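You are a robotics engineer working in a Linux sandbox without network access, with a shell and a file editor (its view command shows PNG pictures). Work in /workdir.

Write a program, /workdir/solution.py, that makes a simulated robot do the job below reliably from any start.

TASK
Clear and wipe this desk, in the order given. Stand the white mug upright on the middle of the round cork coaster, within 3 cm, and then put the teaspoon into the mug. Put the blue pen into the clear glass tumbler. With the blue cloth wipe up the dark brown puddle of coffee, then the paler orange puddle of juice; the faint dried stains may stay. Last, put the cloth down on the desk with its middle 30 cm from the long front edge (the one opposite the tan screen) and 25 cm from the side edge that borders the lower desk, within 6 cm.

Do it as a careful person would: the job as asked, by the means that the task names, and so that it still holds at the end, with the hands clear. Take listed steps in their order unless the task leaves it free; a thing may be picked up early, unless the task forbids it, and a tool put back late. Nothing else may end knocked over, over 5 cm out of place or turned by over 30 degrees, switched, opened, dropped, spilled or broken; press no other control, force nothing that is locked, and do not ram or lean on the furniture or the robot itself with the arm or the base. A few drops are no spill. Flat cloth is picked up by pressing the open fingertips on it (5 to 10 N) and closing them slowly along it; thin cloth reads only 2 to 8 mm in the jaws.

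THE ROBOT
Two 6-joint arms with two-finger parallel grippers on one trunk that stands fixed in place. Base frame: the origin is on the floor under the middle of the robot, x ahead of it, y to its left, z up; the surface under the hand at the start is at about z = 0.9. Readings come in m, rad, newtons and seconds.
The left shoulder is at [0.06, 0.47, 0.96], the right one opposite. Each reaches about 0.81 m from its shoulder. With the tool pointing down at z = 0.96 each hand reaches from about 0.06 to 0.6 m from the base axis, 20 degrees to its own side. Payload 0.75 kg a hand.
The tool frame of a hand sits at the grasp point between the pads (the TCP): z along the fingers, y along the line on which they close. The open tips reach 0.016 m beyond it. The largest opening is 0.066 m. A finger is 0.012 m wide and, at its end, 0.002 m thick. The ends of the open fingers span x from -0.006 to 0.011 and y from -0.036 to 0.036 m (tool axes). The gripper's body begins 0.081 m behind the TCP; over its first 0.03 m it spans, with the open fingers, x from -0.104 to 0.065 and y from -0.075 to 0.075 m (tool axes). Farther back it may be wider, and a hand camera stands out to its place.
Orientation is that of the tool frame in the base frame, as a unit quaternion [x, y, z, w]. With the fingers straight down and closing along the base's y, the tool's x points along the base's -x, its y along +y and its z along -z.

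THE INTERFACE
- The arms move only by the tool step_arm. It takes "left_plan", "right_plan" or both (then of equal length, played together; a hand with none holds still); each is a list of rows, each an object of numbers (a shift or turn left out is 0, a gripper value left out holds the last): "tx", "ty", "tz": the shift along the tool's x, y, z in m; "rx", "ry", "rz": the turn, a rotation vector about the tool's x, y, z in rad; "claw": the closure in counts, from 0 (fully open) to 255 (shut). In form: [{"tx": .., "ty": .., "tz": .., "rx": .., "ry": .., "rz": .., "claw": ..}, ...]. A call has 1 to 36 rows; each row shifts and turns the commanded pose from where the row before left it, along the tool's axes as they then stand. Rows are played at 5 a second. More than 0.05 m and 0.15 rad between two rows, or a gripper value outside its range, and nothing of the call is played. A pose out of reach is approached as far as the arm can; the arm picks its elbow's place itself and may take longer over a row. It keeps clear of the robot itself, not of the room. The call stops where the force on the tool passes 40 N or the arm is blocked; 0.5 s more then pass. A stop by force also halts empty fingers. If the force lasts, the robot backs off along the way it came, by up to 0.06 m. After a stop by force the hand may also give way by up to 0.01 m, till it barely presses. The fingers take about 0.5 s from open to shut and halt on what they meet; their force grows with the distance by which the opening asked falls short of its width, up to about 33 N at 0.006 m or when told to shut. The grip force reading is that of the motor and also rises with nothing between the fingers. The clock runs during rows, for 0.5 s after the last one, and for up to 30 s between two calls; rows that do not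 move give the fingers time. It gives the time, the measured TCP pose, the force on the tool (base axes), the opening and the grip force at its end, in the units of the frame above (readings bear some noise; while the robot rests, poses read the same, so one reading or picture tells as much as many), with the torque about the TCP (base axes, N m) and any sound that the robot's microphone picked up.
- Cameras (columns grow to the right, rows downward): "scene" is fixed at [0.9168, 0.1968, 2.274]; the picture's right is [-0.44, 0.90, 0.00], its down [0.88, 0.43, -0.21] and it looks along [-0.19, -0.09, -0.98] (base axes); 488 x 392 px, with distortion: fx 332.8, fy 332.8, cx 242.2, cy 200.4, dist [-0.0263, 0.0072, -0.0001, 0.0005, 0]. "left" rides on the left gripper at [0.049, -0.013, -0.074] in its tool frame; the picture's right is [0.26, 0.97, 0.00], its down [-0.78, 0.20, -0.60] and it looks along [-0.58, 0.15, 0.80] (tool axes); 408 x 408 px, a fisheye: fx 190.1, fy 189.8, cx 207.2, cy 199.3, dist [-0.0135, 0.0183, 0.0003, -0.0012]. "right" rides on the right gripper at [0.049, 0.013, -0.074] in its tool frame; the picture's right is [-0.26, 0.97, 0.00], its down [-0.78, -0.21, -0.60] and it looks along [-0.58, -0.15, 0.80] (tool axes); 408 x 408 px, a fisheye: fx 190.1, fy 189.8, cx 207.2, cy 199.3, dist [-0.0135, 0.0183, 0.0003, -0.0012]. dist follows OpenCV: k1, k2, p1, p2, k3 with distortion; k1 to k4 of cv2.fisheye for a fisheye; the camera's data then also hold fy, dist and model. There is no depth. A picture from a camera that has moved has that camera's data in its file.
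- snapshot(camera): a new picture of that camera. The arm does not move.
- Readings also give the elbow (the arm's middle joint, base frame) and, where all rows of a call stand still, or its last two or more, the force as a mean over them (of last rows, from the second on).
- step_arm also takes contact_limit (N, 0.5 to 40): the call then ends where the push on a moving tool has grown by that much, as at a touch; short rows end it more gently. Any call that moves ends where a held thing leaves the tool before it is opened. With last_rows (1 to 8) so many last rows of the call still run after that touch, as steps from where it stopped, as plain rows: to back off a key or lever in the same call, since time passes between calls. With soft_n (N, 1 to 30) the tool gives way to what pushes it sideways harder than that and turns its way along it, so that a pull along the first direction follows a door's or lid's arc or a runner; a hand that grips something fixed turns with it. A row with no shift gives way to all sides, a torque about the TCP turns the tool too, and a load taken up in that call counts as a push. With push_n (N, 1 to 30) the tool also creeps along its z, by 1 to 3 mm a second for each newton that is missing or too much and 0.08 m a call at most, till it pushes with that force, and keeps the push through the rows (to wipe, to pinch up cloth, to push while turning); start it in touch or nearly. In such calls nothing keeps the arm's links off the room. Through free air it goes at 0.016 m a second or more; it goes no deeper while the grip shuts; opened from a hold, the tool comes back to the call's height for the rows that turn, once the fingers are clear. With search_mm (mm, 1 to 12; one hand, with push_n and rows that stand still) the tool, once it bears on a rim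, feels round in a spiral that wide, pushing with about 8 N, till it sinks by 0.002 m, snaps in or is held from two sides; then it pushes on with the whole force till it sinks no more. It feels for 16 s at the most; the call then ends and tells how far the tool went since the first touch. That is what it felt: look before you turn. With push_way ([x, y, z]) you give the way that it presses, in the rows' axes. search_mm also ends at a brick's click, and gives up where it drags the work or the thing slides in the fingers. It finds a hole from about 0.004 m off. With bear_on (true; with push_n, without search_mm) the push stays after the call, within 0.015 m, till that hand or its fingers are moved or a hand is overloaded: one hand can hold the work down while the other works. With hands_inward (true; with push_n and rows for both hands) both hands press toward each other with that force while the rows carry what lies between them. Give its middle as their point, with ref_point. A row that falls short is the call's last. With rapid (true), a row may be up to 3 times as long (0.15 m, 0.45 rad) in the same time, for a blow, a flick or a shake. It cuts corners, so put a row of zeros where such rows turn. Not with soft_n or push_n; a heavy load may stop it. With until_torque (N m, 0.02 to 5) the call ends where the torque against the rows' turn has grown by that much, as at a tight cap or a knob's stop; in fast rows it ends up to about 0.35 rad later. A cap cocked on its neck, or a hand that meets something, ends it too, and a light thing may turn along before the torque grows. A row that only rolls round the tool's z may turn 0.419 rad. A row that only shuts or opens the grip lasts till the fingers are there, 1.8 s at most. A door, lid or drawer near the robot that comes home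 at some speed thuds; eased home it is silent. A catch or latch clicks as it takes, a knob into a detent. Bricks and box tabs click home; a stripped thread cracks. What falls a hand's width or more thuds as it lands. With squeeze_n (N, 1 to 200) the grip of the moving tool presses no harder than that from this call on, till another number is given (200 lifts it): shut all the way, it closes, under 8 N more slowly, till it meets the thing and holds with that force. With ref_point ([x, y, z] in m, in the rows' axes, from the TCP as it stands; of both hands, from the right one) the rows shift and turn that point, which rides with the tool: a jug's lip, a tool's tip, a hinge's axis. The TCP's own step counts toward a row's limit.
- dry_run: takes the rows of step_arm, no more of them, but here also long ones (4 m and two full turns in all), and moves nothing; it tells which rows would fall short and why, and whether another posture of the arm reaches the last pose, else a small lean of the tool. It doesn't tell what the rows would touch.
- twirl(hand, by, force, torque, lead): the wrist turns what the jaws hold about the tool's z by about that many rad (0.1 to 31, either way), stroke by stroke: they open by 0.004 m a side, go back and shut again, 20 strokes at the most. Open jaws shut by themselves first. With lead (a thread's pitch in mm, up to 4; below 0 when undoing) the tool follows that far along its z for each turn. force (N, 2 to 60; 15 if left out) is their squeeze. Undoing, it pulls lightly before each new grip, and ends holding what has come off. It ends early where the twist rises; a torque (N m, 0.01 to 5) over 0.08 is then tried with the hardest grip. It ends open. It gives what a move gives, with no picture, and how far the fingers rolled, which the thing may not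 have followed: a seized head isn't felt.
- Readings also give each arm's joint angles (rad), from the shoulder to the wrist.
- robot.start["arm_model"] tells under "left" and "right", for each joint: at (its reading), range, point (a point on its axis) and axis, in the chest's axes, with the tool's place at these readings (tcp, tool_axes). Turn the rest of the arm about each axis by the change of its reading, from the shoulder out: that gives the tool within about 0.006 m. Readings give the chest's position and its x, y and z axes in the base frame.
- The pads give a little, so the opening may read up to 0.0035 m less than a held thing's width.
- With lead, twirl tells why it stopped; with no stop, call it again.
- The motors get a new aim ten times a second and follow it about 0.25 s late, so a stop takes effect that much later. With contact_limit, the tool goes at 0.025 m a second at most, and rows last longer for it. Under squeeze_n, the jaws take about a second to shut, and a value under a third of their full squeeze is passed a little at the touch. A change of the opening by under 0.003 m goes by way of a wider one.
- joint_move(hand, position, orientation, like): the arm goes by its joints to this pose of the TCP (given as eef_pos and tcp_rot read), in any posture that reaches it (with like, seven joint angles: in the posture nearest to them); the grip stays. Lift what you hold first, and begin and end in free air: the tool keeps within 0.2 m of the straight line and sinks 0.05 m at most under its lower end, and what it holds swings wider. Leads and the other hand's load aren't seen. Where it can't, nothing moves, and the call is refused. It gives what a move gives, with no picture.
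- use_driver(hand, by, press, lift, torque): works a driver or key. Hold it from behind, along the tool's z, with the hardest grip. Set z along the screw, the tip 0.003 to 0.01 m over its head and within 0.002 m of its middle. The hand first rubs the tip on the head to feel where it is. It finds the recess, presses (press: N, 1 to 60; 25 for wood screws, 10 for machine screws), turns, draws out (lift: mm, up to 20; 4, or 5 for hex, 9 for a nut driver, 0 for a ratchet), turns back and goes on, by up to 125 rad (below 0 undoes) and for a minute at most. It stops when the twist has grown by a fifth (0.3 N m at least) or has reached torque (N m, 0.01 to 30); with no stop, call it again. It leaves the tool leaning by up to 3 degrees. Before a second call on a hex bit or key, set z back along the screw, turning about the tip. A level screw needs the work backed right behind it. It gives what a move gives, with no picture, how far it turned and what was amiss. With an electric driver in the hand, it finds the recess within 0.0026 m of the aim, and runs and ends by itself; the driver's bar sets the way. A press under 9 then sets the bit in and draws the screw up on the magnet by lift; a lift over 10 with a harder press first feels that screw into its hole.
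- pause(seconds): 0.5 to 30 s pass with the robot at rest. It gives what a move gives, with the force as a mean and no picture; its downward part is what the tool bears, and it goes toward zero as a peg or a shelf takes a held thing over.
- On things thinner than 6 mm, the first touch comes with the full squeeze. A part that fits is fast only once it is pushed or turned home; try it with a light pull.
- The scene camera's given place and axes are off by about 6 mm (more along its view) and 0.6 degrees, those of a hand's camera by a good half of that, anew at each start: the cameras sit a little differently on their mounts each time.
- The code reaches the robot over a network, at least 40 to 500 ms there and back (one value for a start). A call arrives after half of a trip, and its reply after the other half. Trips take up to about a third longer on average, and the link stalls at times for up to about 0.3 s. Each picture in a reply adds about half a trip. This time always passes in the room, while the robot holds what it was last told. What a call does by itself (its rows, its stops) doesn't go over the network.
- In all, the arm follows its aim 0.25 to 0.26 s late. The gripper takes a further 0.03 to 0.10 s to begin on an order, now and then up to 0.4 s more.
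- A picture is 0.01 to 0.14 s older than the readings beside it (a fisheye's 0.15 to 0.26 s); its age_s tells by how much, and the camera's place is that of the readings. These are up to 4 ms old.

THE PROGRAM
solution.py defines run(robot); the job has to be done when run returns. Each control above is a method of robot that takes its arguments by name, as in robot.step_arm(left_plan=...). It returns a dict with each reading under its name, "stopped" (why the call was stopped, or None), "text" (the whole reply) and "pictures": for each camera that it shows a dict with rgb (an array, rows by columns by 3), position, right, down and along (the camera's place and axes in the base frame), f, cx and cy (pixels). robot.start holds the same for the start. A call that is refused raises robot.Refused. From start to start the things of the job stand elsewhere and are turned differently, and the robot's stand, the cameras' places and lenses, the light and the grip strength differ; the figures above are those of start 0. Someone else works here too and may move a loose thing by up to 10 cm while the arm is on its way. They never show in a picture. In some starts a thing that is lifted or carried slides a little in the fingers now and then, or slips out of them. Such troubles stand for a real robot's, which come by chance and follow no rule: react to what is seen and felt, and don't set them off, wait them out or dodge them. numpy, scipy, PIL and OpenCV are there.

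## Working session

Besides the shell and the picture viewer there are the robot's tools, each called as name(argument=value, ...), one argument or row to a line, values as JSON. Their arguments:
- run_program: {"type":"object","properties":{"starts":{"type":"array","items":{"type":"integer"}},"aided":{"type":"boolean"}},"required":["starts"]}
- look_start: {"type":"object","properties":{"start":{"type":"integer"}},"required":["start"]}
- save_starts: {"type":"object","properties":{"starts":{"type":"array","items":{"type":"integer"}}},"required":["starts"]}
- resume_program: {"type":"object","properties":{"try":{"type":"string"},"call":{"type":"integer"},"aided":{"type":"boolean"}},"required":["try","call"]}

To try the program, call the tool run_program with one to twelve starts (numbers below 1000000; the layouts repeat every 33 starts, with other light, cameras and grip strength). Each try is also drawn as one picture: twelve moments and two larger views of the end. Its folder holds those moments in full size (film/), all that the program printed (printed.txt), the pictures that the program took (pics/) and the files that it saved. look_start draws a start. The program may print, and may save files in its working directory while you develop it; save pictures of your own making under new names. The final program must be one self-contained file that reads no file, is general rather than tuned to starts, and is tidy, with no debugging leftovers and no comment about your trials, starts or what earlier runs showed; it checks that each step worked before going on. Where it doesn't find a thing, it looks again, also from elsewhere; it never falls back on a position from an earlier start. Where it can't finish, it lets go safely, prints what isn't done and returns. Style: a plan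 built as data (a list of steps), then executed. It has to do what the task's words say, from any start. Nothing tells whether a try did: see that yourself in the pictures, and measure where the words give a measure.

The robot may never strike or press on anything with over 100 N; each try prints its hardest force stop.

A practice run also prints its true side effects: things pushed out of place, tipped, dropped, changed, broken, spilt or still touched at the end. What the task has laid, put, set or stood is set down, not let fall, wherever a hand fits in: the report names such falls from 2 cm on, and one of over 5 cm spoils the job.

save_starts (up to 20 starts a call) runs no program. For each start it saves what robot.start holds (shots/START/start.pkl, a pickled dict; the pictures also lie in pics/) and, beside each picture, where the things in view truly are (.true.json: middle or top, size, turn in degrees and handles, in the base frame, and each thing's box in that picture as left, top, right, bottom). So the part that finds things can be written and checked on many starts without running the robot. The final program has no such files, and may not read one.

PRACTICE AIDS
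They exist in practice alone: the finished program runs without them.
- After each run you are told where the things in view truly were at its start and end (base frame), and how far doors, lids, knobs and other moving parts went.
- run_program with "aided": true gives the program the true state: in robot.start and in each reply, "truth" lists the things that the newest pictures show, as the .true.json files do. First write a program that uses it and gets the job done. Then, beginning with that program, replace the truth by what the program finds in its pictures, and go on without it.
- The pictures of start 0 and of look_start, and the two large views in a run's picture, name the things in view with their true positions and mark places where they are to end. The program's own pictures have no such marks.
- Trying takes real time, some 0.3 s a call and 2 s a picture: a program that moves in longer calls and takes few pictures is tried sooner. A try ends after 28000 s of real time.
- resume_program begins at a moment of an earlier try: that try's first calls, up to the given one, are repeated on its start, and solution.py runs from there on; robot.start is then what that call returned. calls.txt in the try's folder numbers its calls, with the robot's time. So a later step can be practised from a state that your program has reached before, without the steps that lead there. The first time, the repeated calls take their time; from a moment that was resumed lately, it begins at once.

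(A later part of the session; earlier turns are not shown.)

```bash
cd /workdir && sed -n 1180,1740p solution.py
```

```text
                miss, J = slopes(lambda x: ((meet_plane(start.moved(x[:3], x[3:]), rays, P[:, 2]) - P) * N).sum(1), x)
                weight = 1 / (sigma * (1 + (miss / (reach / 3 + grain)) ** 2)) ** 2
                x = x - np.linalg.solve(J.T * weight @ J + prior, J.T * weight @ miss + prior @ x)
        keep = np.abs(miss) < 0.003 + grain
        if keep.sum() >= 20:
            scene = self.scene_pose()
            self.sightings.append((side, reading, rays[keep], (P[keep] - scene.p) @ scene.R,
                                   P[keep, 2], N[keep], sigma[keep]))

    def sight_fingers(self, side, views, gap):
        """Find the open fingertips, which stay dark while the room behind them changes."""
        image = np.max([np.clip(view.tone[..., 0], -1.0, -0.2) for view in views], 0).astype(np.float32)
        lens, camera, self.tips[side] = views[0].lens, self.mount(side, self.x).inverse(), []
        for part, sign in zip(finger_parts(gap), (1, -1)):
            tip = np.array([0.004, sign * (gap / 2 + 0.001), 0.008])
            uv = lens(camera.apply(tip))
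            u, v = uv.round().astype(int)
            shape = np.ones((244, 244), np.float32)
            corners = (lens(camera.apply(with_edges(part))) - (u, v) + 30.5) * 4 - 0.5
            cv2.fillConvexPoly(shape, cv2.convexHull(corners.round().astype(np.int32)), 0)
            fit = cv2.matchTemplate(image[v - 52:v + 53, u - 52:u + 53],
                                    cv2.resize(shape, (61, 61), interpolation=cv2.INTER_AREA), cv2.TM_CCOEFF_NORMED)
            _, best, _, at = cv2.minMaxLoc(cv2.resize(fit, None, fx=5, fy=5, interpolation=cv2.INTER_CUBIC))
            if best > 0.85:
                self.tips[side].append((tip, uv + (np.array(at) - 112) / 5, lens))

    def solve(self):
        """Fit all sightings; gives their median miss in metres."""
        for _ in range(4):
            H, g, misses = np.diag(1 / self.doubt ** 2), self.x / self.doubt ** 2, [np.zeros(1)]
            for side, reading, rays, scene_rays, z, normals, sigma in self.sightings:
                def gaps(y):
                    camera = self.camera_pose(side, reading, y[6:]).moved(y[:3], y[3:6])
                    apart = meet_plane(camera, rays, z) - meet_plane(self.scene_pose(y[6:]), scene_rays, z)
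                    return (apart * normals).sum(1)

                miss, J = slopes(gaps, np.r_[np.zeros(6), self.x])
                slack, J = J[:, :6] * POSE_DOUBT, J[:, 6:]
                W = np.linalg.inv(np.diag(sigma ** 2 + miss ** 2) + slack @ slack.T)
                H, g = H + J.T @ W @ J, g + J.T @ W @ miss
                misses.append(np.abs(miss))
            for side, tips in self.tips.items():
                for tip, uv, lens in tips:
                    miss, J = slopes(lambda x: (lens(self.mount(side, x).inverse().apply(tip)) - uv) / 1.5, self.x)
                    H, g = H + J.T @ J, g + J.T @ miss
            self.x = self.x - np.linalg.solve(H, g)
        for side, arm in self.arms.items():
            arm.aim = arm.aim + self.x[self.slot[side]][:6] - arm.offsets
            arm.offsets, arm.mount = self.x[self.slot[side]][:6], self.mount(side, self.x)
        return float(np.median(np.concatenate(misses)))


# ---------------------------------------------------------------------------------------------
# Keeping clear of the room
# ---------------------------------------------------------------------------------------------
BODY_POINTS = np.array([[x, y, z] for x, half_width, depths in (
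    (-0.104, 0.025, (-0.09, -0.125)), (-0.065, 0.025, (-0.095, -0.13)), (-0.03, 0.072, (-0.078, -0.11)),
    (0.03, 0.072, (-0.078, -0.11)), (0.062, 0.022, (-0.068, -0.088)))
    for y in np.linspace(-half_width, half_width, 5) for z in depths])
LOOSE_HEIGHT = 0.15


def finger_points(gap):
    tip, root = np.split(FINGER_TIP, 2)
    shape = np.vstack([tip + share * (root - tip) for share in (0, 0.3, 0.65, 1)]) + (0, gap / 2, 0)
    return np.vstack([shape, shape * (1, -1, 1)])


class Room:
    """The desk's top, its two screens, and upright posts that stand for the things on it.
    `misses` are the tool's poses at which a grip has failed."""

    def __init__(self, desk, things, without=(), misses=()):
        self.desk, self.misses, posts = desk, misses, [(9.0, 9.0, 0.0, 0.0)]
        for name, thing in things.items():
            if name in without:
                continue
            if name in ("mug", "tumbler"):
                posts.append((*thing.xy, MUG_RADIUS, MUG_HEIGHT))
                if thing.filled:
                    posts.append((*thing.xy, 0.06, LOOSE_HEIGHT))
            if name == "mug":
                posts.append((*(thing.xy + 0.06 * heading(thing.angle)), 0.018, 0.085))
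            elif name in ("pen", "spoon"):
                posts += [(*xy, 0.008, 0.012) for xy in np.linspace(*thing.ends(), 8)]
            elif name == "cloth":
                posts += [(*(xy + 0.02 * unit(thing.xy - xy)), 0.02, 0.03) for xy in thing.outline[::12]]
        self.posts = np.array(posts)

    def gaps(self, points):
        """How far points are from the screens and posts."""
        z = points[:, 2] - DESK_Z
        beside = np.linalg.norm(points[:, None, :2] - self.posts[:, :2], axis=-1) - self.posts[:, 2]
        above = z[:, None] - self.posts[:, 3]
        posts = np.where(np.minimum(beside, above) > 0, np.hypot(beside, above), np.maximum(beside, above))
        side, front = self.desk.measure(points[:, :2])
        divider = np.linalg.norm(np.maximum([np.abs(side + 0.03) - 0.035, 0.42 - front, z - 0.18], 0), axis=0)
        return np.min([posts.min(1), divider, 0.75 - front, np.maximum(0.97 - side, z - 0.3)], 0)

    def clearance(self, side, q, gap, load=None, touching=False):
        """The least distance of an arm from the room. `load` holds points in tool axes;
        with `touching`, the fingers and the load may come down to the desk's top."""
        elbow, wrist, tool = chain(side, q)
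        links = np.vstack([np.linspace(elbow, wrist, 7), tool.apply([(0, 0, -0.16)])])
        low = finger_points(gap) if load is None else np.vstack([finger_points(gap), load])
        points = np.vstack([links, tool.apply(BODY_POINTS), tool.apply(low)])
        heights = points[:, 2] - DESK_Z
        if touching:
            heights[-len(low):] = 1.0
        distances = np.minimum(self.gaps(points), heights)
        return float(min(distances[:len(links)].min() - 0.04, distances[len(links):].min()))

    def route(self, side, start, end, gap, load=None, margin=0.035):
        """Joint waypoints from one posture to another, arched as high as it takes."""
        shares = np.linspace(0, 1, 25)
        ends = [self.clearance(side, q, gap, load) for q in (start, end)]
        wanted = np.minimum(margin, np.minimum(ends[0] + 0.1 * shares, ends[1] + 0.1 * shares[::-1]) - 0.003)
        best, best_slack = None, -np.inf
        for arch in (0.0, 0.08, 0.16, 0.3, 0.45, 0.6):
            path = start + shares[:, None] * (end - start)
            path[:, 1] -= arch * np.sin(np.pi * shares).clip(0) ** 0.6
            slack = min(self.clearance(side, q, gap, load) - least for q, least in zip(path, wanted))
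            if slack >= 0:
                return path
            if slack > best_slack:
                best, best_slack = path, slack
        if best_slack < -0.5 * margin:
            raise Setback(f"no free way for the {side} arm")
        return best


# ---------------------------------------------------------------------------------------------
# Choosing grips
# ---------------------------------------------------------------------------------------------
RIM_GAP, STICK_GAP = 0.052, 0.04
GRIP_FROM_END = 0.024
CUP_FLOOR = 0.008
EASY, AWKWARD, HOPELESS = 2.2, 3.6, 9.5
STICK_TILTS = tuple(np.radians([-12, 0, 12, 25, 38, 48]))
FINGER_ENDS = finger_points(0.01)
FINGER_EDGES = np.vstack(np.linspace(*np.split(FINGER_TIP, 2), 61))
GLASS_LOAD = np.vstack([at_height(GLASS_RADIUS * circle(8), z) for z in (0, MUG_HEIGHT)])
MUG_LOAD = np.vstack([GLASS_LOAD, [0.078, 0, 0.04]])
STICK_LOAD = np.linspace((-STICK_LENGTH / 2, 0, 0), (STICK_LENGTH / 2, 0, 0), 6)


@dataclass
class Grip:
    """A way to take a thing: the tool's pose, the thing's pose there and in the tool, and the
    tool's poses on the way to where it lets go. A cup is carried `lift` over the desk.
    A stick's grip serves to "insert" it into its cup, to "relay" it to a spot from which that is
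    easy, or only to "nudge" it."""
    side: str
    grasp: Pose
    origin: Pose
    held: Pose
    gap: float
    cost: float
    delivery: tuple = ()
    lift: float = 0.0
    purpose: str = "insert"

    @property
    def rest(self):
        """The tool's pose at which the held thing rests where it was taken."""
        return self.origin @ self.held.inverse()


def strain(room, side, poses, gap, load=None, heavy=False):
    """How awkward these tool poses are for an arm; infinite where one cannot be taken."""
    postures = []
    for pose in poses:
        q = joints_for(side, pose)
        if q is None or not within_limits(q, 0.05) or (postures and np.abs(q - postures[-1]).max() > 1.2):
            return np.inf
        postures.append(q)
    clear = min(room.clearance(side, q, gap, load, touching=True) for q in postures)
    q = np.array(postures)
    awkward = 1.5 * ramp(q[:, 2], 0.9, 0.31) ** 2 + ramp(q[:, 4], 0.6, 0.08) ** 2 + \
        0.5 * ramp(q[:, 4], 1.95, 2.17) + 0.25 * np.abs(q[:, 3]) + 0.04 * np.abs(q[:, 5]) + \
        4 * heavy * ramp(q[:, 2], 0.95, 0.5) ** 2
    failed = sum(norm(pose.p - miss.p) < 0.02 and norm(pose.R - miss.R) < 0.12 for pose in poses for miss in room.misses)
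    return np.inf if clear < 0.008 else awkward.max() + 2 * ramp(clear, 0.03, 0.008) ** 2 + 0.5 * failed


def backed_off(pose, back=0.03, up=0.04):
    return pose.moved(up * UP - back * pose.R[:, 2])


def raised(side, pose, up):
    """The pose so much higher, and drawn in as far as it takes to spare a long arm more stretch."""
    wrist = pose.p - HAND * pose.R[:, 2] - SHOULDER[side]
    most = np.sqrt(max(norm(wrist), 0.565) ** 2 - (wrist[2] + up) ** 2)
    return pose.moved(at_height(unit(wrist[:2]) * min(most - norm(wrist[:2]), 0), up))


def cheapest(grips, deliver):
    """The grip that costs least together with its delivery, or None."""
    best = None
    for grip in sorted((grip for grip in grips if np.isfinite(grip.cost)), key=lambda grip: grip.cost):
        if best and grip.cost >= best.cost:
            break
        cost, delivery = deliver(grip)
        if grip.cost + cost < (best.cost if best else np.inf):
            best = replace(grip, cost=grip.cost + cost, delivery=delivery)
    return best


def upright(thing):
    return Pose(at_height(thing.xy, thing.base), about_z(thing.angle))


@cache
def rim_pinch(tilt, roll):
    """The tool's pose on a rim that runs along x through the origin, and the length of rim between
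    the fingers. That is centred there, and no longer than fits the curve of the wall."""
    R = tool_axes(0.0, tilt, roll)
    edges = FINGER_EDGES @ R.T
    for rim in edges[:, 2].min() + np.arange(0.031, 0.01, -0.0005):
        below = edges[edges[:, 2] < rim, 0]
        if np.ptp(below) < 0.05:
            break
    return Pose(-np.array([(below.min() + below.max()) / 2, 0.0, rim]), R), np.ptp(below)


def rim_grips(room, side, cup):
    """Pinches of the rim, with one finger inside, away from the handle. Between slanted fingers a
    cup rolls forward and its foot swings out. The lift is so small that a cup which slips lands on its foot."""
    for spot, way, tilt, roll in product(np.radians(np.arange(60, 301, 15)), (1, -1),
                                         np.radians([0, 15, 25, 33, 41, 49, 56]), (0, np.pi)):
        rim = Pose(at_height((MUG_RADIUS - MUG_WALL / 2) * heading(spot), MUG_HEIGHT), about_z(spot + way * np.pi / 2))
        pinch, length = rim_pinch(tilt, roll)
        settled = Pose(np.zeros(3), about_y(-0.14 * ramp(tilt, 0.4, 0.8)) @ about_z(-way * 0.18 * length / MUG_RADIUS))
        grasp = upright(cup) @ rim @ pinch
        cost = 0.3 * tilt + tilt ** 3 + 0.1 * roll + 0.6 * ramp(abs(wrap(spot)), 1.9, 1.0)
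        cost += strain(room, side, (backed_off(grasp), grasp), RIM_GAP, heavy=True)
        grip = Grip(side, grasp, upright(cup), pinch.inverse() @ settled @ rim.inverse(), RIM_GAP, cost,
                    lift=0.018 + 0.005 * ramp(tilt, 0.5, 1.0))
        if np.isfinite(cost) and np.isfinite(strain(room, side, (grip.rest, raised(side, grip.rest, grip.lift)), 0.01)):
            yield grip


def stand_on(room, grip, coaster):
    """The cost and the tool's poses for standing the gripped mug on the coaster, with its handle
    out of the cloth's way. Where the arm is too short for that, the mug comes down leaning a little."""
    best, now = (np.inf, ()), bearing(grip.origin.R[:, 0])
    inward = unit(SHOULDER[grip.side][:2] - coaster.xy)
    for lean, turn, short in product((0, 0.1, 0.2, 0.28), np.radians(np.arange(-75, 76, 15)), (0, 0.006, 0.012)):
        handle = heading(now + turn)
        mug = Thing(coaster.xy - 0.007 * handle + short * inward, now + turn, base=DESK_Z + COASTER_HEIGHT)
        cost = 10 * lean + 0.2 * abs(turn) + 4000 * short ** 2 + \
            ramp(norm(mug.xy + 0.07 * handle - room.desk.cloth_place), 0.12, 0.04)
        if cost < best[0]:
            down = upright(mug).moved(MUG_RADIUS * lean * UP, at_height(lean * leftward(inward), 0)) @ grip.held.inverse()
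            poses = (raised(grip.side, down, grip.lift - COASTER_HEIGHT), down)
            cost += strain(room, grip.side, (backed_off(down), *poses), RIM_GAP, grip.held.apply(MUG_LOAD), heavy=True)
            best = min(best, (cost, poses), key=lambda option: option[0])
    return best


def fingertips_at(spot, R):
    """The tool's pose with these axes and the ends of the fingers on the desk at that spot."""
    pose = Pose(at_height(spot, DESK_Z + 0.005) - R @ (0.004, 0, TIP - 0.005), R)
    return pose.moved((DESK_Z - pose.apply(FINGER_ENDS)[:, 2].min()) * UP)


def stick_grip(room, side, stick, reverse, from_end, tilt, roll, skew=0.0):
    """A grip of a lying stick, so far from its trailing end. Jaws set askew turn it as they shut."""
    ahead, behind = stick.angle + np.pi * reverse, STICK_LENGTH / 2 - from_end
    R = tool_axes(ahead + skew, tilt, roll)
    spot = at_height(stick.xy - behind * heading(ahead), DESK_Z + 0.005)
    grasp = fingertips_at(spot, R)
    taken = Pose(spot + at_height(behind * heading(ahead + skew), 0), about_z(ahead + skew))
    gap = STICK_GAP + (FULL_GAP - STICK_GAP) * ramp(abs(skew), 0.1, 0.7)
    cost = 0.3 * abs(tilt) + 3 * skew ** 2 + ramp(from_end, 0.02, 0.008)
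    return Grip(side, grasp, taken, grasp.inverse() @ taken, gap,
                cost + strain(room, side, (backed_off(grasp), grasp), gap))


def insert_into(room, grip, cup):
    """The cost and the tool's poses for standing the gripped stick in a cup: over it and in it."""
< truncated lines 282-294 >
...f plan_mug(room, mug, coaster):
    return cheapest([grip for side in SHOULDER for grip in rim_grips(room, side, mug)],
                    lambda grip: stand_on(room, grip, coaster))


def plan_shift(room, tumbler, places):
    """The best grip for standing the tumbler, unturned, at one of these (cost, place)."""
    def deliver(grip):
        options = []
        for cost, xy in places:
            down = grip.rest.moved(at_height(xy - tumbler.xy, 0))
            poses = raised(grip.side, down, grip.lift), down
            options.append((cost + strain(room, grip.side, (backed_off(down), *poses), RIM_GAP,
                                          grip.held.apply(GLASS_LOAD), heavy=True), poses))
        return min(options, key=lambda option: option[0])

    return cheapest([replace(grip, lift=0.01) for side in SHOULDER for grip in rim_grips(room, side, tumbler)], deliver)


def places_aside(desk, things, name):
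    """Free places, with their costs, where the tumbler is less in the way of a stick than now.
    The room near the mug is best left for laying the stick down."""
    shoulder = min(SHOULDER.values(), key=lambda shoulder: norm(shoulder[:2] - things[name].xy))[:2]

    def hindrance(xy):
        return 20 * max(0.16 - min(to_segment(xy, shoulder, end) for end in things[name].ends()), 0)

    now, room, places = things["tumbler"].xy, Room(desk, things, ("tumbler",)), []
    for xy in now + np.vstack([reach * circle(24) for reach in (0.1, 0.14, 0.18, 0.22)]):
        if desk.inset(xy) > 0.06 and room.gaps(at_height([xy], DESK_Z + 0.005))[0] > 0.075 and \
                hindrance(xy) < hindrance(now) - 0.5:
            places.append((hindrance(xy) + 3 * norm(xy - now) + 2 * ramp(norm(xy - things["mug"].xy), 0.35, 0.15), xy))
    return places


def plan_stick(room, later, stick, cup, either_way, spots):
    """The best grip for getting a stick into a cup, at once or by way of one of the free spots.
    `later` is the room as it will be when the stick is put in."""
    @cache
    def insertion(side, tilt, roll):
        return insert_into(later, stick_grip(later, side, stick, 0, GRIP_FROM_END, tilt, roll), cup)

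    def complete(lying, side, reverse, tilt, roll, skew=0.0):
        grip = stick_grip(later, side, lying, reverse, GRIP_FROM_END, tilt, roll, skew)
        cost, delivery = insertion(side, tilt, roll) if np.isfinite(grip.cost) else (0, ())
        return replace(grip, cost=grip.cost + cost, delivery=delivery)

    def cost_of(grip):
        return grip.cost

    ways = (0, 1) if either_way else (0,)
    direct = min((complete(stick, *choice) for choice in product(
        SHOULDER, ways, STICK_TILTS, (0, np.pi), np.radians([0, -15, 15, -30, 30]))), key=cost_of)
    if later is not room and later.gaps(at_height(np.linspace(*stick.ends(), 8), DESK_Z + 0.005)).min() < 0.015:
        direct.cost = np.inf
    if direct.cost < EASY:
        return direct
    holds = sorted(product(SHOULDER, STICK_TILTS, (0, np.pi)), key=lambda hold: insertion(*hold)[0])
    holds = [hold for side in SHOULDER for hold in [h for h in holds if h[0] == side][:3]
             if np.isfinite(insertion(*hold)[0])]
    layings = sorted(((min((complete(lying, side, 0, tilt, roll).cost for side, tilt, roll in holds),
                           default=np.inf) + 2 * norm(lying.xy - stick.xy), i) for i, lying in enumerate(spots)))

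    def lay_down(grip):
        best, reverse = (np.inf, ()), grip.origin.R[:2, 0] @ heading(stick.angle) < 0
        for onward, i in layings:
            if onward >= min(best[0], direct.cost - 0.5):
                break
            for way in ways:
                down = Pose(at_height(spots[i].xy, DESK_Z + 0.005),
                            about_z(spots[i].angle + np.pi * (way + reverse))) @ grip.held.inverse()
                poses = (backed_off(down, 0.01, 0.03), down)
                best = min(best, (onward + 0.5 * strain(room, grip.side, poses, 0.03, grip.held.apply(STICK_LOAD)),
                                  poses), key=lambda option: option[0])
        return best

    def picks(lying, ends=(0.018, 0.04, 0.07), rolls=(0, np.pi), skews=(0, -12, 12, -24, 24)):
        return sorted((stick_grip(room, side, lying, reverse, from_end, *choice) for side, reverse, from_end, *choice
                       in product(SHOULDER, (0, 1), ends, STICK_TILTS[1:], rolls, np.radians(skews))
                       if either_way or not reverse or from_end > 0.06), key=cost_of)

    def prospect(lying):
        nearest = min(norm(end - shoulder[:2]) for end in lying.ends() for shoulder in SHOULDER.values())
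        cramped = ramp(room.gaps(at_height(lying.ends(), DESK_Z + 0.05)).min(), 0.12, 0.0)
        return min(picks(lying, (GRIP_FROM_END,), (0,), (0, -15, 15))[0].cost, 4) + 10 * nearest + cramped

    relay = cheapest(picks(stick)[:12], lay_down)
    if min(direct.cost, relay.cost if relay else np.inf) > AWKWARD and (nudge := plan_nudge(room, stick, prospect)):
        return nudge
    if relay and relay.cost < direct.cost + 1:
        return replace(relay, purpose="relay")
    return direct if np.isfinite(direct.cost) else None


def pushed(stick, at, shift):
    """Where a stick comes to lie when a point so far from its middle is pushed along."""
    spot, angle = stick.xy + at * heading(stick.angle), stick.angle
    for _ in range(8):
        angle += at * (shift / 8) @ leftward(heading(angle)) / (at ** 2 + STICK_LENGTH ** 2 / 12)
    return Thing(spot + shift - at * heading(angle), angle)


def plan_nudge(room, stick, prospect):
    """A stroke of the shut fingertips that brings a stick to lie where its prospect is better, also if
    it goes somewhat otherwise. At the limit of reach the fingers come down `close` upon the stick."""
    def outlook(lying):
        inset = room.desk.inset(np.array(lying.ends())).min()
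        gap = room.gaps(at_height(np.linspace(*lying.ends(), 8), DESK_Z + 0.005)).min()
        return np.inf if inset < 0.018 or gap < min(0.012, now - 0.002) else \
            prospect(lying) + 1.5 * ramp(inset, 0.04, 0.018) + 1.5 * ramp(gap, 0.04, 0.0)

    def stroke(side, sign, at, slant, length, swing, tilt, roll, close):
        spot, push = stick.xy + at * heading(stick.angle), sign * leftward(heading(stick.angle))
        start = fingertips_at(spot, tool_axes(bearing(spot - SHOULDER[side][:2]) + swing, tilt, roll))
        edges = start.apply(np.vstack([FINGER_EDGES, FINGER_EDGES * (1, -1, 1)]))
        ahead = ((edges[edges[:, 2] < edges[:, 2].min() + 0.009 - 0.007 * close, :2] - spot) @ push).max()
        start = start.moved(at_height(-push * (ahead + 0.011 - 0.005 * close), 0))
        shift = length * heading(bearing(push) + slant)
        finish = start.moved(at_height(shift + 0.006 * push, 0))
        cost = 0.5 * strain(room, side, (start, backed_off(start), finish, backed_off(finish, 0.0)), 0.0)
        for off, share in ((-0.006, 0.8), (0.006, 0.8), (0.0, 1.15)):
            cost += outlook(pushed(stick, at + off, share * shift)) / 3 if np.isfinite(cost) else 0
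        cost += slant ** 2 + 1.5 * close + ramp(abs(at), 0.045, 0.062)
        return Grip(side, start, start, Pose(np.zeros(3), np.eye(3)), 0.0, cost, (finish,), purpose="nudge")

    now = room.gaps(at_height(np.linspace(*stick.ends(), 8), DESK_Z + 0.005)).min()
    low, high = np.array([(-0.062, -0.7, 0.035, -0.5, 0.2, -1.2, 0.0), (0.062, 0.7, 0.09, 0.5, 0.92, 1.2, 1.0)])
    rng, found = np.random.default_rng(0), []
    for draw in range(12000):
        if len(found) < 50 and not (found and draw > 9000):
            side, sign, shares = rng.choice(list(SHOULDER)), rng.choice((-1, 1)), rng.uniform(-0.15, 1.15, 7)
        else:
            _, side, sign, shares = min(found, key=lambda option: option[0].cost)
            shares = shares + rng.normal(0, 0.15, 7) * (rng.random(7) < 0.5)
        shares = shares.clip(0, 1)
        if np.isfinite((grip := stroke(side, sign, *low + shares * (high - low))).cost):
            found.append((grip, side, sign, shares))
        if len(found) == 90:
            break
    return min((option[0] for option in found), key=lambda grip: grip.cost, default=None)


def free_spots(desk, things, name, vacated):
    """Places where a stick may be laid down: well on the desk, and away from the other things and
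    from the tumbler's way back to the place that it has vacated."""
    keep_off = [(thing.outline, 0.03) for thing in things.values() if len(thing.outline)]
    keep_off += [(things[cup].xy[None], 0.1) for cup in ("mug", "tumbler") if cup in things]
    keep_off += [(np.linspace(vacated.xy, things["tumbler"].xy, 3), 0.1)] if vacated else []
    keep_off += [(np.linspace(*things[other].ends(), 8), 0.05) for other in ("pen", "spoon")
                 if other in things and other != name]
    spots = [Thing(desk.place(side, front), angle) for side, front, angle in product(
        np.arange(0.15, 0.9, 0.04), np.arange(0.04, 0.36, 0.04), np.radians(np.arange(0, 360, 20)))]
    return [spot for spot in spots if desk.inset(np.array(spot.ends())).min() > 0.025 and
            all(to_segment(points, *spot.ends()).min() > apart for points, apart in keep_off)]


# ---------------------------------------------------------------------------------------------
# Planning the work with the cloth
# ---------------------------------------------------------------------------------------------
CLOTH_THICKNESS = 0.012
CLOTH_LIFT = 0.07
CLOTH_RELEASE_GAP = 0.055
CLOTH_LOAD = np.array([[x, y, z] for x in (-0.09, 0, 0.09) for y in (-0.04, 0.04) for z in (-0.03, 0.02)])
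SCRUB = np.array([[-0.065, 0], [0.025, 0], [0.025, 0.014], [-0.04, 0.014], [-0.04, -0.014], [0.025, -0.014],
                  [0.025, 0], [-0.05, 0]])


def lying(xy, angle):
    return Pose(at_height(xy, DESK_Z + CLOTH_THICKNESS), about_z(angle))


def crowding(things, xy, angle):
    """How near a cloth lying there comes to the other things and to the puddles still there."""
    spine = xy - 0.07 * heading(angle), xy + 0.07 * heading(angle)
    radii = {"mug": MUG_RADIUS, "tumbler": GLASS_RADIUS, "coaster": COASTER_RADIUS, "coffee": 0.04, "juice": 0.04}
    gaps = [to_segment(things[name].xy, *spine) - radius for name, radius in radii.items() if name in things]
    if "mug" in things:
        gaps.append(to_segment(things["mug"].xy + 0.06 * heading(things["mug"].angle), *spine) - 0.015)
    return 5 * float((ramp(np.array(gaps + [1.0]), 0.075, 0.0) ** 2).sum())


def leaning_away(things, cloth, lean):
    """The cloth's pose, tipped so that the hand on it leans away from the mug."""
    toward = unit(things["mug"].xy - cloth.p[:2]) if "mug" in things else np.zeros(2)
    return cloth.moved(0.0, at_height(-lean * leftward(toward), 0))


def cloth_grips(room, side, cloth):
    """Pinches across the cloth's middle."""
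    for flip, skew, tilt in product((0, np.pi), np.radians([0, -15, 15]), np.radians([0, -12, 12, -24, 24])):
        R = tool_axes(0, tilt)
        on_cloth = Pose(-TIP * R[:, 2], R)
        origin = lying(cloth.xy, cloth.angle + flip + skew)
        grasp, cost = origin @ on_cloth, 4 * abs(tilt) + 3 * abs(skew)
        yield Grip(side, grasp, origin, on_cloth.inverse(), FULL_GAP,
                   cost + strain(room, side, (grasp.moved(CLOTH_LIFT * UP), grasp), FULL_GAP))


def easiest(room, grip, options, gap):
    """Of options (cost, the tool's poses), the one that costs least with its strain and roll."""
    best, roll = (np.inf, ()), joints_for(grip.side, grip.grasp)[5]
    for cost, poses in sorted(options, key=lambda option: option[0]):
        if cost >= best[0]:
            break
        cost += strain(room, grip.side, poses[:3], gap)
        if np.isfinite(cost):
            cost += 0.2 * abs(joints_for(grip.side, poses[0])[5] - roll)
            best = min(best, (cost, poses), key=lambda option: option[0])
    return best


def scrub_over(room, grip, things, name):
    """The cost and the tool's poses for sweeping the cloth broadside over a puddle, from beside it."""
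    others, options = {key: thing for key, thing in things.items() if key != name}, []
    for way, flip, lean in product(np.radians(np.arange(0, 360, 20)), (1, -1), np.radians([0, 15])):
        spots = things[name].xy + SCRUB @ np.array([heading(way), leftward(heading(way))])
        angle = way + flip * np.pi / 2
        down = leaning_away(things, lying(spots[0], angle), lean) @ grip.held.inverse()
        if room.desk.inset(spots).min() > 0.02:
            options.append((max(crowding(others, xy, angle) for xy in spots) + 2 * lean,
                            (down.moved(CLOTH_LIFT * UP), *(down.moved(at_height(xy - spots[0], 0)) for xy in spots))))
    return easiest(room, grip, options, 0.02)


def lay_at(room, grip, things, goal):
    """The cost and the tool's poses for laying the cloth down at the goal, clear of the rest."""
    options = []
    for shift, angle in product(np.vstack([[0, 0], 0.014 * circle(8), 0.028 * circle(8)]),
                                np.radians(np.arange(0, 360, 20))):
        cost = crowding(things, goal + shift, angle) + 600 * norm(shift) ** 2
        for lean in np.radians([0, 15, 28]):
            down = leaning_away(things, lying(goal + shift, angle), lean) @ grip.held.inverse()
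            options.append((cost + 1.5 * lean, (down.moved(-CLOTH_LIFT * down.R[:, 2]), down)))
    return easiest(room, grip, options, CLOTH_RELEASE_GAP)


def plan_cloth(room, things, goal):
    def deliver(grip):
        costs = [scrub_over(room, grip, things, name)[0] for name in ("coffee", "juice") if name in things]
        cost, poses = lay_at(room, grip, things, goal)
        return 0.2 * (cost + sum(costs)), poses

    return cheapest([grip for side in SHOULDER for grip in cloth_grips(room, side, things["cloth"])], deliver)


# ---------------------------------------------------------------------------------------------
# The robot with what it knows of the desk
# ---------------------------------------------------------------------------------------------
FOLDED = np.array([0.0, -0.55, 1.5, 0.0, 2.0, 0.0])
LOADS = {"mug": MUG_LOAD, "tumbler": GLASS_LOAD, "spoon": STICK_LOAD, "pen": STICK_LOAD, "cloth": CLOTH_LOAD}
CUPS, STICKS = ("mug", "tumbler"), ("spoon", "pen")
SAME_PLACE = 0.012


class Cell:
    """`things` holds what the latest pictures show on the desk, `cups` where the cups showed last;
    `load` names what `grip` holds; `vacated` is the tumbler at its own place while it stands aside."""

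    def __init__(self, robot):
        self.robot = robot
        self.arms = {side: Arm(robot, side) for side in SHOULDER}
        self.calibration = Calibration(self.arms, View(robot.start["pictures"]["scene"]).pose)
        self.desk, self.scene, self.things, self.cups = None, None, {}, {}
        self.load, self.grip, self.vacated, self.prepared = None, None, None, False
        self.puddles, self.wiped, self.in_cups, self.doubted, self.misses = {}, set(), {}, {}, []

    @property
    def arm(self):
```

```bash
cd /workdir && sed -n 1740,2100p solution.py
```

```text
    def arm(self):
        """The arm that is at work."""
        return self.arms[self.grip.side]

    def bear(self, name):
        self.load, self.arm.weight = name, WEIGHTS.get(name, 0.0)

    def room(self, *without):
        return Room(self.desk, self.cups | self.things, (*without, self.load), self.misses)

    def load_points(self):
        return self.grip.held.apply(LOADS[self.load]) if self.load else None

    def scene_view(self):
        view = View(self.robot.snapshot(camera="scene")["pictures"]["scene"])
        view.pose = self.calibration.scene_pose()
        for arm in self.arms.values():
            hide_arm(view, arm.side, arm.q, arm.gap)
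        return view.balance(self.desk)

    def hand_view(self, arm, margin=5):
        view = View(self.robot.snapshot(camera=arm.side)["pictures"][arm.side])
        view.pose = arm.pose @ arm.mount
        hide_own_hand(view, arm.pose, arm.gap, margin)
        return view.balance(self.desk)

    def carried(self):
        """The thing in the hand, where it is now."""
        pose = self.arm.pose @ self.grip.held
        return Thing(pose.p[:2], bearing(pose.R[:, 0]), base=pose.p[2])

    def travel(self, arm, q, gap=None, speed=0.22):
        path = self.room().route(arm.side, arm.q, q, max(arm.gap, gap or 0), self.load_points())
        arm.follow(path[1:], speed, gap, rest=1)

    def parking(self, side):
        """The folded posture that hides the least of the work from the scene camera."""
        eye = self.calibration.scene_pose().p
        spots = self.desk.place(*np.meshgrid(np.arange(-0.05, 0.9, 0.05), np.arange(-0.03, 0.36, 0.05)))

        def hidden(q):
            elbow, wrist, tool = chain(side, q)
            parts = np.vstack([np.linspace(elbow, wrist, 4), tool.apply([(0, 0, -0.1), (0, 0, 0)])])
            shadows = eye[:2] + (parts - eye)[:, :2] * ((DESK_Z - eye[2]) / (parts[:, 2:] - eye[2]))
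            apart = np.linalg.norm(spots.reshape(-1, 1, 2) - shadows, axis=-1).min(1)
            return ramp(apart, 0.2, 0.08).sum() + 0.5 * abs(q[0] - 0.4)

        return min((np.r_[swing, FOLDED[1:]] for swing in np.arange(-1.0, 1.7, 0.2)), key=hidden)

    def park(self, *arms):
        for arm in arms or sorted(self.arms.values(), key=lambda arm: arm.pose.p[2]):
            q = self.parking(arm.side)
            if np.abs(arm.q - q).max() > 0.25:
                self.travel(arm, q)

    def map_desk(self):
        self.scene.pose = self.calibration.scene_pose()
        desk = find_desk(self.scene)
        if desk is not None and (desk.corner_seen or not (self.desk and self.desk.corner_seen)):
            self.desk = desk
        if self.desk is not None:
            self.things, self.puddles = {}, {}
            self.note(self.scene.balance(self.desk))
        return self.desk is not None

    def note(self, view):
        """Add what a picture shows of the things that are not yet found."""
        gone = {*self.things, *self.in_cups, self.load, "puddles" if len(self.puddles) == 2 else None}
        self.things |= {name: puddle for name, puddle in self.puddles.items() if name not in self.wiped}
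        found = find_things(view, self.desk, [name for name in SOUGHT if name not in gone], self.things)
        self.things = found | self.things
        self.puddles |= {name: self.things[name] for name in PUDDLES if name in self.things}
        self.cups |= {name: self.things[name] for name in CUPS if name in self.things}
        for name, cup in self.cups.items():
            cup.filled = name in self.in_cups.values()

    def survey(self):
        """Fold the arms away and look at the whole desk afresh."""
        self.park()
        self.scene, self.things = self.scene_view(), {}
        self.note(self.scene)

    def search(self, names):
        """Look for missing things again, with the arms elsewhere and through the hands' cameras."""
        self.note(self.scene_view())
        for arm in self.arms.values():
            for q in self.sighting_postures(arm, landmarks(self.desk, self.things), 4):
                if set(names) <= set(self.things):
                    break
                self.travel(arm, q, FULL_GAP)
                self.note(self.scene_view())
                self.note(self.hand_view(arm))
            self.park(arm)

    def glance(self, name):
        """A thing as it shows now, at or near its known place; None if it does not show."""
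        known = self.things[name]
        others = {key: thing for key, thing in self.things.items() if key != name and
                  {key, name} != {"mug", "coaster"}}
        if self.load == "mug":
            others["mug"] = self.carried()
        elsewhere = None
        for look in (partial(self.hand_view, self.arm), self.scene_view):
            view = look()
            if self.load in STICKS:
                view.hide(self.arm.pose.apply(with_edges(self.load_points())), 8 if view.fisheye else 1)
            seen = find_things(view, self.desk, [name], others, known).get(name)
            if seen and (same_place(name, seen, known) or in_line(name, seen, known) and seen.score < known.score - 0.05):
                return known
            if seen and (not elsewhere or norm(seen.xy - elsewhere.xy) > 0.03 and seen.score > elsewhere.score):
                elsewhere = seen
            if seen and in_line(name, seen, known):
                break
        return elsewhere and replace(elsewhere, base=known.base, filled=known.filled)

    def sighting_postures(self, arm, outlines, count=6):
        """Varied postures from which the hand's camera sees much of the outlines."""
        points, _, kinds, _ = outlines
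        swing = MIRROR[arm.side] * bearing(points.mean(0) - SHOULDER[arm.side])
        room, options = self.room(), []
        for q in np.random.default_rng(0).uniform((swing - 0.9, -0.6, 0.7, -0.9, 0.8, -1.7),
                                                  (swing + 0.9, 0.6, 2.2, 0.9, 2.0, 1.7), (2500, 6)):
            tool = forward(arm.side, q)
            if 1.08 < tool.p[2] < 1.24 and room.clearance(arm.side, q, FULL_GAP) > 0.07:
                rays = tool.inverse().apply(points) - arm.mount.p
                length = np.linalg.norm(rays, axis=1)
                shown = (rays @ unit((-0.1, 0, 1)) > 0.87 * length) * ramp(length, 0.75, 0.3)
                options.append((np.sqrt(np.bincount(kinds, shown, 3)) @ (1.5, 1, 0.5), q))
        good = [q for _, q in sorted(options, key=lambda option: -option[0])[:60]]
        chosen = good[:1]
        while 0 < len(chosen) < count:
            chosen.append(max(good, key=lambda q: min(norm((q - c) * (2, 2, 1, 1, 1.5, 0.5)) for c in chosen)))
        return chosen

    def calibrate(self, arm):
        outlines, shots = landmarks(self.desk, self.things), []
        postures = self.sighting_postures(arm, outlines)
        while postures:
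            postures.sort(key=lambda q: np.abs(q - arm.q).sum())
            self.travel(arm, postures.pop(0), FULL_GAP)
            shots.append((arm.reading, self.hand_view(arm, 10)))
        if shots:
            self.calibration.sight_fingers(arm.side, [view for _, view in shots], arm.gap)
            for reading, view in shots:
                self.calibration.sight(arm.side, reading, view, outlines, 8)
            if self.calibration.solve() > 0.004:
                self.calibration.sightings.clear()
                raise Setback("the cameras do not agree")
            self.map_desk()
            self.park(arm)

    def find_the_desk(self, with_corner):
        """Map the desk, swinging the folded arms about as long as it does not show."""
        for swing in (None, 0.9, -0.3, 0.3, 1.5, -0.9):
            for arm in self.arms.values() if swing else ():
                arm.follow([np.r_[arm.q[0], FOLDED[1:]], np.r_[swing, FOLDED[1:]]], rest=1)
            self.scene = self.scene_view()
            if self.map_desk() and (self.desk.corner_seen or not with_corner):
                return
        raise Setback("the desk is not in sight")

    def prepare(self):
        """Find the desk, and calibrate the cameras and the arms against each other."""
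        self.find_the_desk(with_corner=False)
        self.park()
        self.desk.corner_seen = False
        self.find_the_desk(with_corner=True)
        for arm in sorted(self.arms.values(), key=lambda arm: norm(SHOULDER[arm.side][:2] - self.desk.corner)):
            self.calibrate(arm)
        self.survey()
        self.prepared = True


def same_place(name, seen, known):
    turned = abs(wrap(2 * (seen.angle - known.angle))) / 2 if name in (*STICKS, "cloth") else 0.0
    return norm(seen.xy - known.xy) < SAME_PLACE * (2 if name == "cloth" else 1) and turned < 0.25


def in_line(name, seen, known):
    """Whether a stick shows where it was taken to be, but for a small shift along its length."""
    along = np.clip((seen.xy - known.xy) @ heading(known.angle), -0.03, 0.03)
    return name in STICKS and same_place(name, replace(seen, xy=seen.xy - along * heading(known.angle)), known)


# ---------------------------------------------------------------------------------------------
# Handling things
# ---------------------------------------------------------------------------------------------
HELD_GAPS = {"mug": (0.002, 0.02), "tumbler": (0.0004, 0.02), "spoon": (0.001, 0.02), "pen": (0.004, 0.02),
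             "cloth": (0.002, 0.05)}


def hover(name, grip):
    """The tool's pose from which it comes down on a thing."""
    return grip.grasp.moved(CLOTH_LIFT * UP) if name == "cloth" else backed_off(grip.grasp)


def lifted(name, grip):
    return raised(grip.side, grip.rest, grip.lift) if name in CUPS else hover(name, grip)


def doubt(cell, name):
    """A thing does not show from close by: have the desk looked at afresh, unless that has been
    done for this reason in the present step and has shown it at the same place again."""
    known, doubted = cell.things[name], cell.doubted.get(name)
    if not (doubted and same_place(name, doubted, known)):
        cell.doubted[name] = known
        raise Setback(f"the {name} does not show where it was")


def mind_cups(cell, cups):
    """See that these cups, which the hand has to pass, still stand where they were."""
    for name in cups:
        known, seen = cell.things[name], cell.glance(name)
        if seen is not known and (seen or cell.scene_view().at(cup_points(known))[1].all()):
            doubt(cell, name)


def reach_for(cell, name, plan, planned=None):
    """Plan a grip, bring the hand over the thing and see that it is still there. Near a cup the
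    hand first stops high enough to clear it."""
    for _ in range(3):
        grip, planned = planned or plan(), None
        if grip is None:
            raise Setback(f"no way to take the {name} was found")
        cell.grip, over = grip, hover(name, grip)
        cell.park(*(arm for arm in cell.arms.values() if arm is not cell.arm))
        cups = [cup for cup in CUPS if cup != name and cup in cell.things and norm(cell.things[cup].xy - over.p[:2]) < 0.25]
        high = raised(grip.side, over, max(DESK_Z + LOOSE_HEIGHT - over.p[2], 0.0))
        stops = [high] if cups and cell.arm.pose.p[2] > high.p[2] + 0.02 and \
            np.isfinite(strain(cell.room(), grip.side, [high, over], grip.gap)) else []
        for stop in (*stops, over):
            cell.travel(cell.arm, joints_for(grip.side, stop), grip.gap)
            mind_cups(cell, cups)
        known, seen = cell.things[name], cell.glance(name)
        if seen is known:
            return grip
        if not (seen and in_line(name, seen, known)):
            break
        cell.things[name] = seen
    doubt(cell, name)
    return grip


def take(cell, name, steps=4):
    """Shut the jaws on a thing and lift it."""
    cell.arm.grip(0.0, steps)
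    cell.bear(name)
    if holds(cell):
        del cell.things[name]
        cell.arm.glide(lifted(name, cell.grip), 0.05)
    check_hold(cell)


def take_by_rim(cell, name):
    arm, grip = cell.arm, cell.grip
    arm.glide(grip.grasp, 0.06)
    if 0.003 < norm(arm.pose.p - grip.grasp.p) < 0.012:
        arm.glide(grip.grasp, 0.03)
    if arm.pose.p[2] > grip.grasp.p[2] + 0.011:
        raise Setback(f"the fingers did not get over the {name}'s rim")
    take(cell, name)


def holds(cell):
    least, most = HELD_GAPS[cell.load]
    return least < cell.arm.gap < most


def check_hold(cell):
    if not holds(cell):
        raise Setback(f"the {cell.load} is not in the hand")
    if cell.load == "mug":
        steady_mug(cell)
    elif cell.load == "spoon" and held_upright(cell):
        tool, grip, view = cell.arm.pose, cell.grip, cell.scene_view()
        view.hide(cup_points(cell.cups["mug"]), 1)
        view.hide(grip.origin.apply(STICK_LOAD), 4)
        if swung := held_spoon(cell.scene, view, tool, tool @ grip.held):
            grip.held = tool.inverse() @ swung


def held_upright(cell):
    return cell.load in STICKS and abs((cell.arm.pose @ cell.grip.held).R[2, 0]) > 0.7


def steady_mug(cell):
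    """See how the mug hangs in the fingers. While its foot is too low, bring it level and up again."""
    arm, grip = cell.arm, cell.grip
    for _ in range(4):
        seen = held_mug(cell.hand_view(arm), arm.pose, arm.pose @ grip.held)
        if seen is not None:
            grip.held = arm.pose.inverse() @ seen
        low = DESK_Z + grip.lift - arm.pose.apply(cell.load_points())[:, 2].min()
        if low < 0.006:
            break
        level = upright(replace(cell.carried(), base=DESK_Z + grip.lift)) @ grip.held.inverse()
        arm.reach_first(level, raised(grip.side, arm.pose, low))


def carry(cell, end):
    """Take the load to this pose of the tool: a mug or a cloth over the desk, no higher than it takes."""
    arm, room, load, start = cell.arm, cell.room(), cell.load_points(), cell.arm.pose
    across = at_height(leftward(unit((end.p - start.p)[:2])), 0)
    middle = start.moved((end.p - start.p) / 2, turn_of(end.R @ start.R.T) / 2)
    detours = sorted(product((0, 0.012, 0.03, 0.1, 0.14), (0, 0.03, -0.03, 0.06, -0.06, 0.1, -0.1)),
                     key=lambda detour: 6 * detour[0] + abs(detour[1]))
    for rise, aside in detours if cell.load not in STICKS else ():
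        corners = start, start.moved(rise * UP), middle.moved(rise * UP + aside * across), end.moved(rise * UP), end
        legs = [arm.line(a, b) for a, b in zip(corners, corners[1:])]
        if all(leg is not None for leg in legs) and (not aside or cell.desk.inset(corners[2].p[:2]) > 0.07):
            clear = [room.clearance(arm.side, q, arm.gap, load, touching=True) for q in np.vstack(legs)]
            if min(clear) > min(0.018, clear[0], clear[-1]) - 0.003:
                arm.follow(np.vstack(legs), 0.1, rest=1)
                break
    else:
        cell.travel(arm, joints_for(arm.side, end), speed=0.15)
    check_hold(cell)


def short_of(cell, over, distance):
    """A pose so far short of the goal, which may show from there beside the load; else the goal itself."""
    way = at_height(cell.arm.pose.p - over.p, 0)
    short = over.moved(min(distance, norm(way)) * unit(way)) if cell.load == "mug" else backed_off(over, distance, 0.0)
    return short if np.isfinite(strain(cell.room(), cell.grip.side, [short], cell.arm.gap, cell.load_points())) else over


def bring_to(cell, name, plan):
    """Carry the load over the thing of that name, in short stages at the end and with a look after
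    each, and again if it shows elsewhere. Gives the tool's poses over it and down at it."""
    def delivery():
        cost, poses = plan(cell.room(), cell.grip, cell.things[name])
        if not np.isfinite(cost):
            raise Setback(f"the {cell.load}, as it is held, cannot be brought to the {name}")
        return poses

    for _ in range(4):
        known, seen = cell.things[name], None
        for distance in (0.1, 0.065, 0.033, 0.0) if cell.load == "mug" else (0.12, 0.06, 0.0):
            carry(cell, short_of(cell, delivery()[0], distance))
            seen = cell.glance(name) or seen
            if seen and seen is not known:
                break
        if seen is None:
            doubt(cell, name)
        if seen is None or seen is known:
            return delivery()
        cell.things[name] = seen
        if cell.load == "mug" and abs(norm(seen.xy - cell.carried().xy) - MUG_RADIUS - COASTER_RADIUS) < 0.01:
            cell.grip.lift += 0.005
            steady_mug(cell)
    raise Setback(f"the {name} does not stay in its place")


def lower(cell, down, way=-UP, ease=True):
    """Bring the hand down till it or its load meets something."""
    cell.arm.reach_first(down.moved(-0.012 * way), raised(cell.grip.side, down, 0.012), speed=0.05)
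    if (down.p - cell.arm.pose.p) @ way > 0.03:
        raise Setback("something is in the way of the hand")
    return cell.arm.touch(down, way, ease)
```

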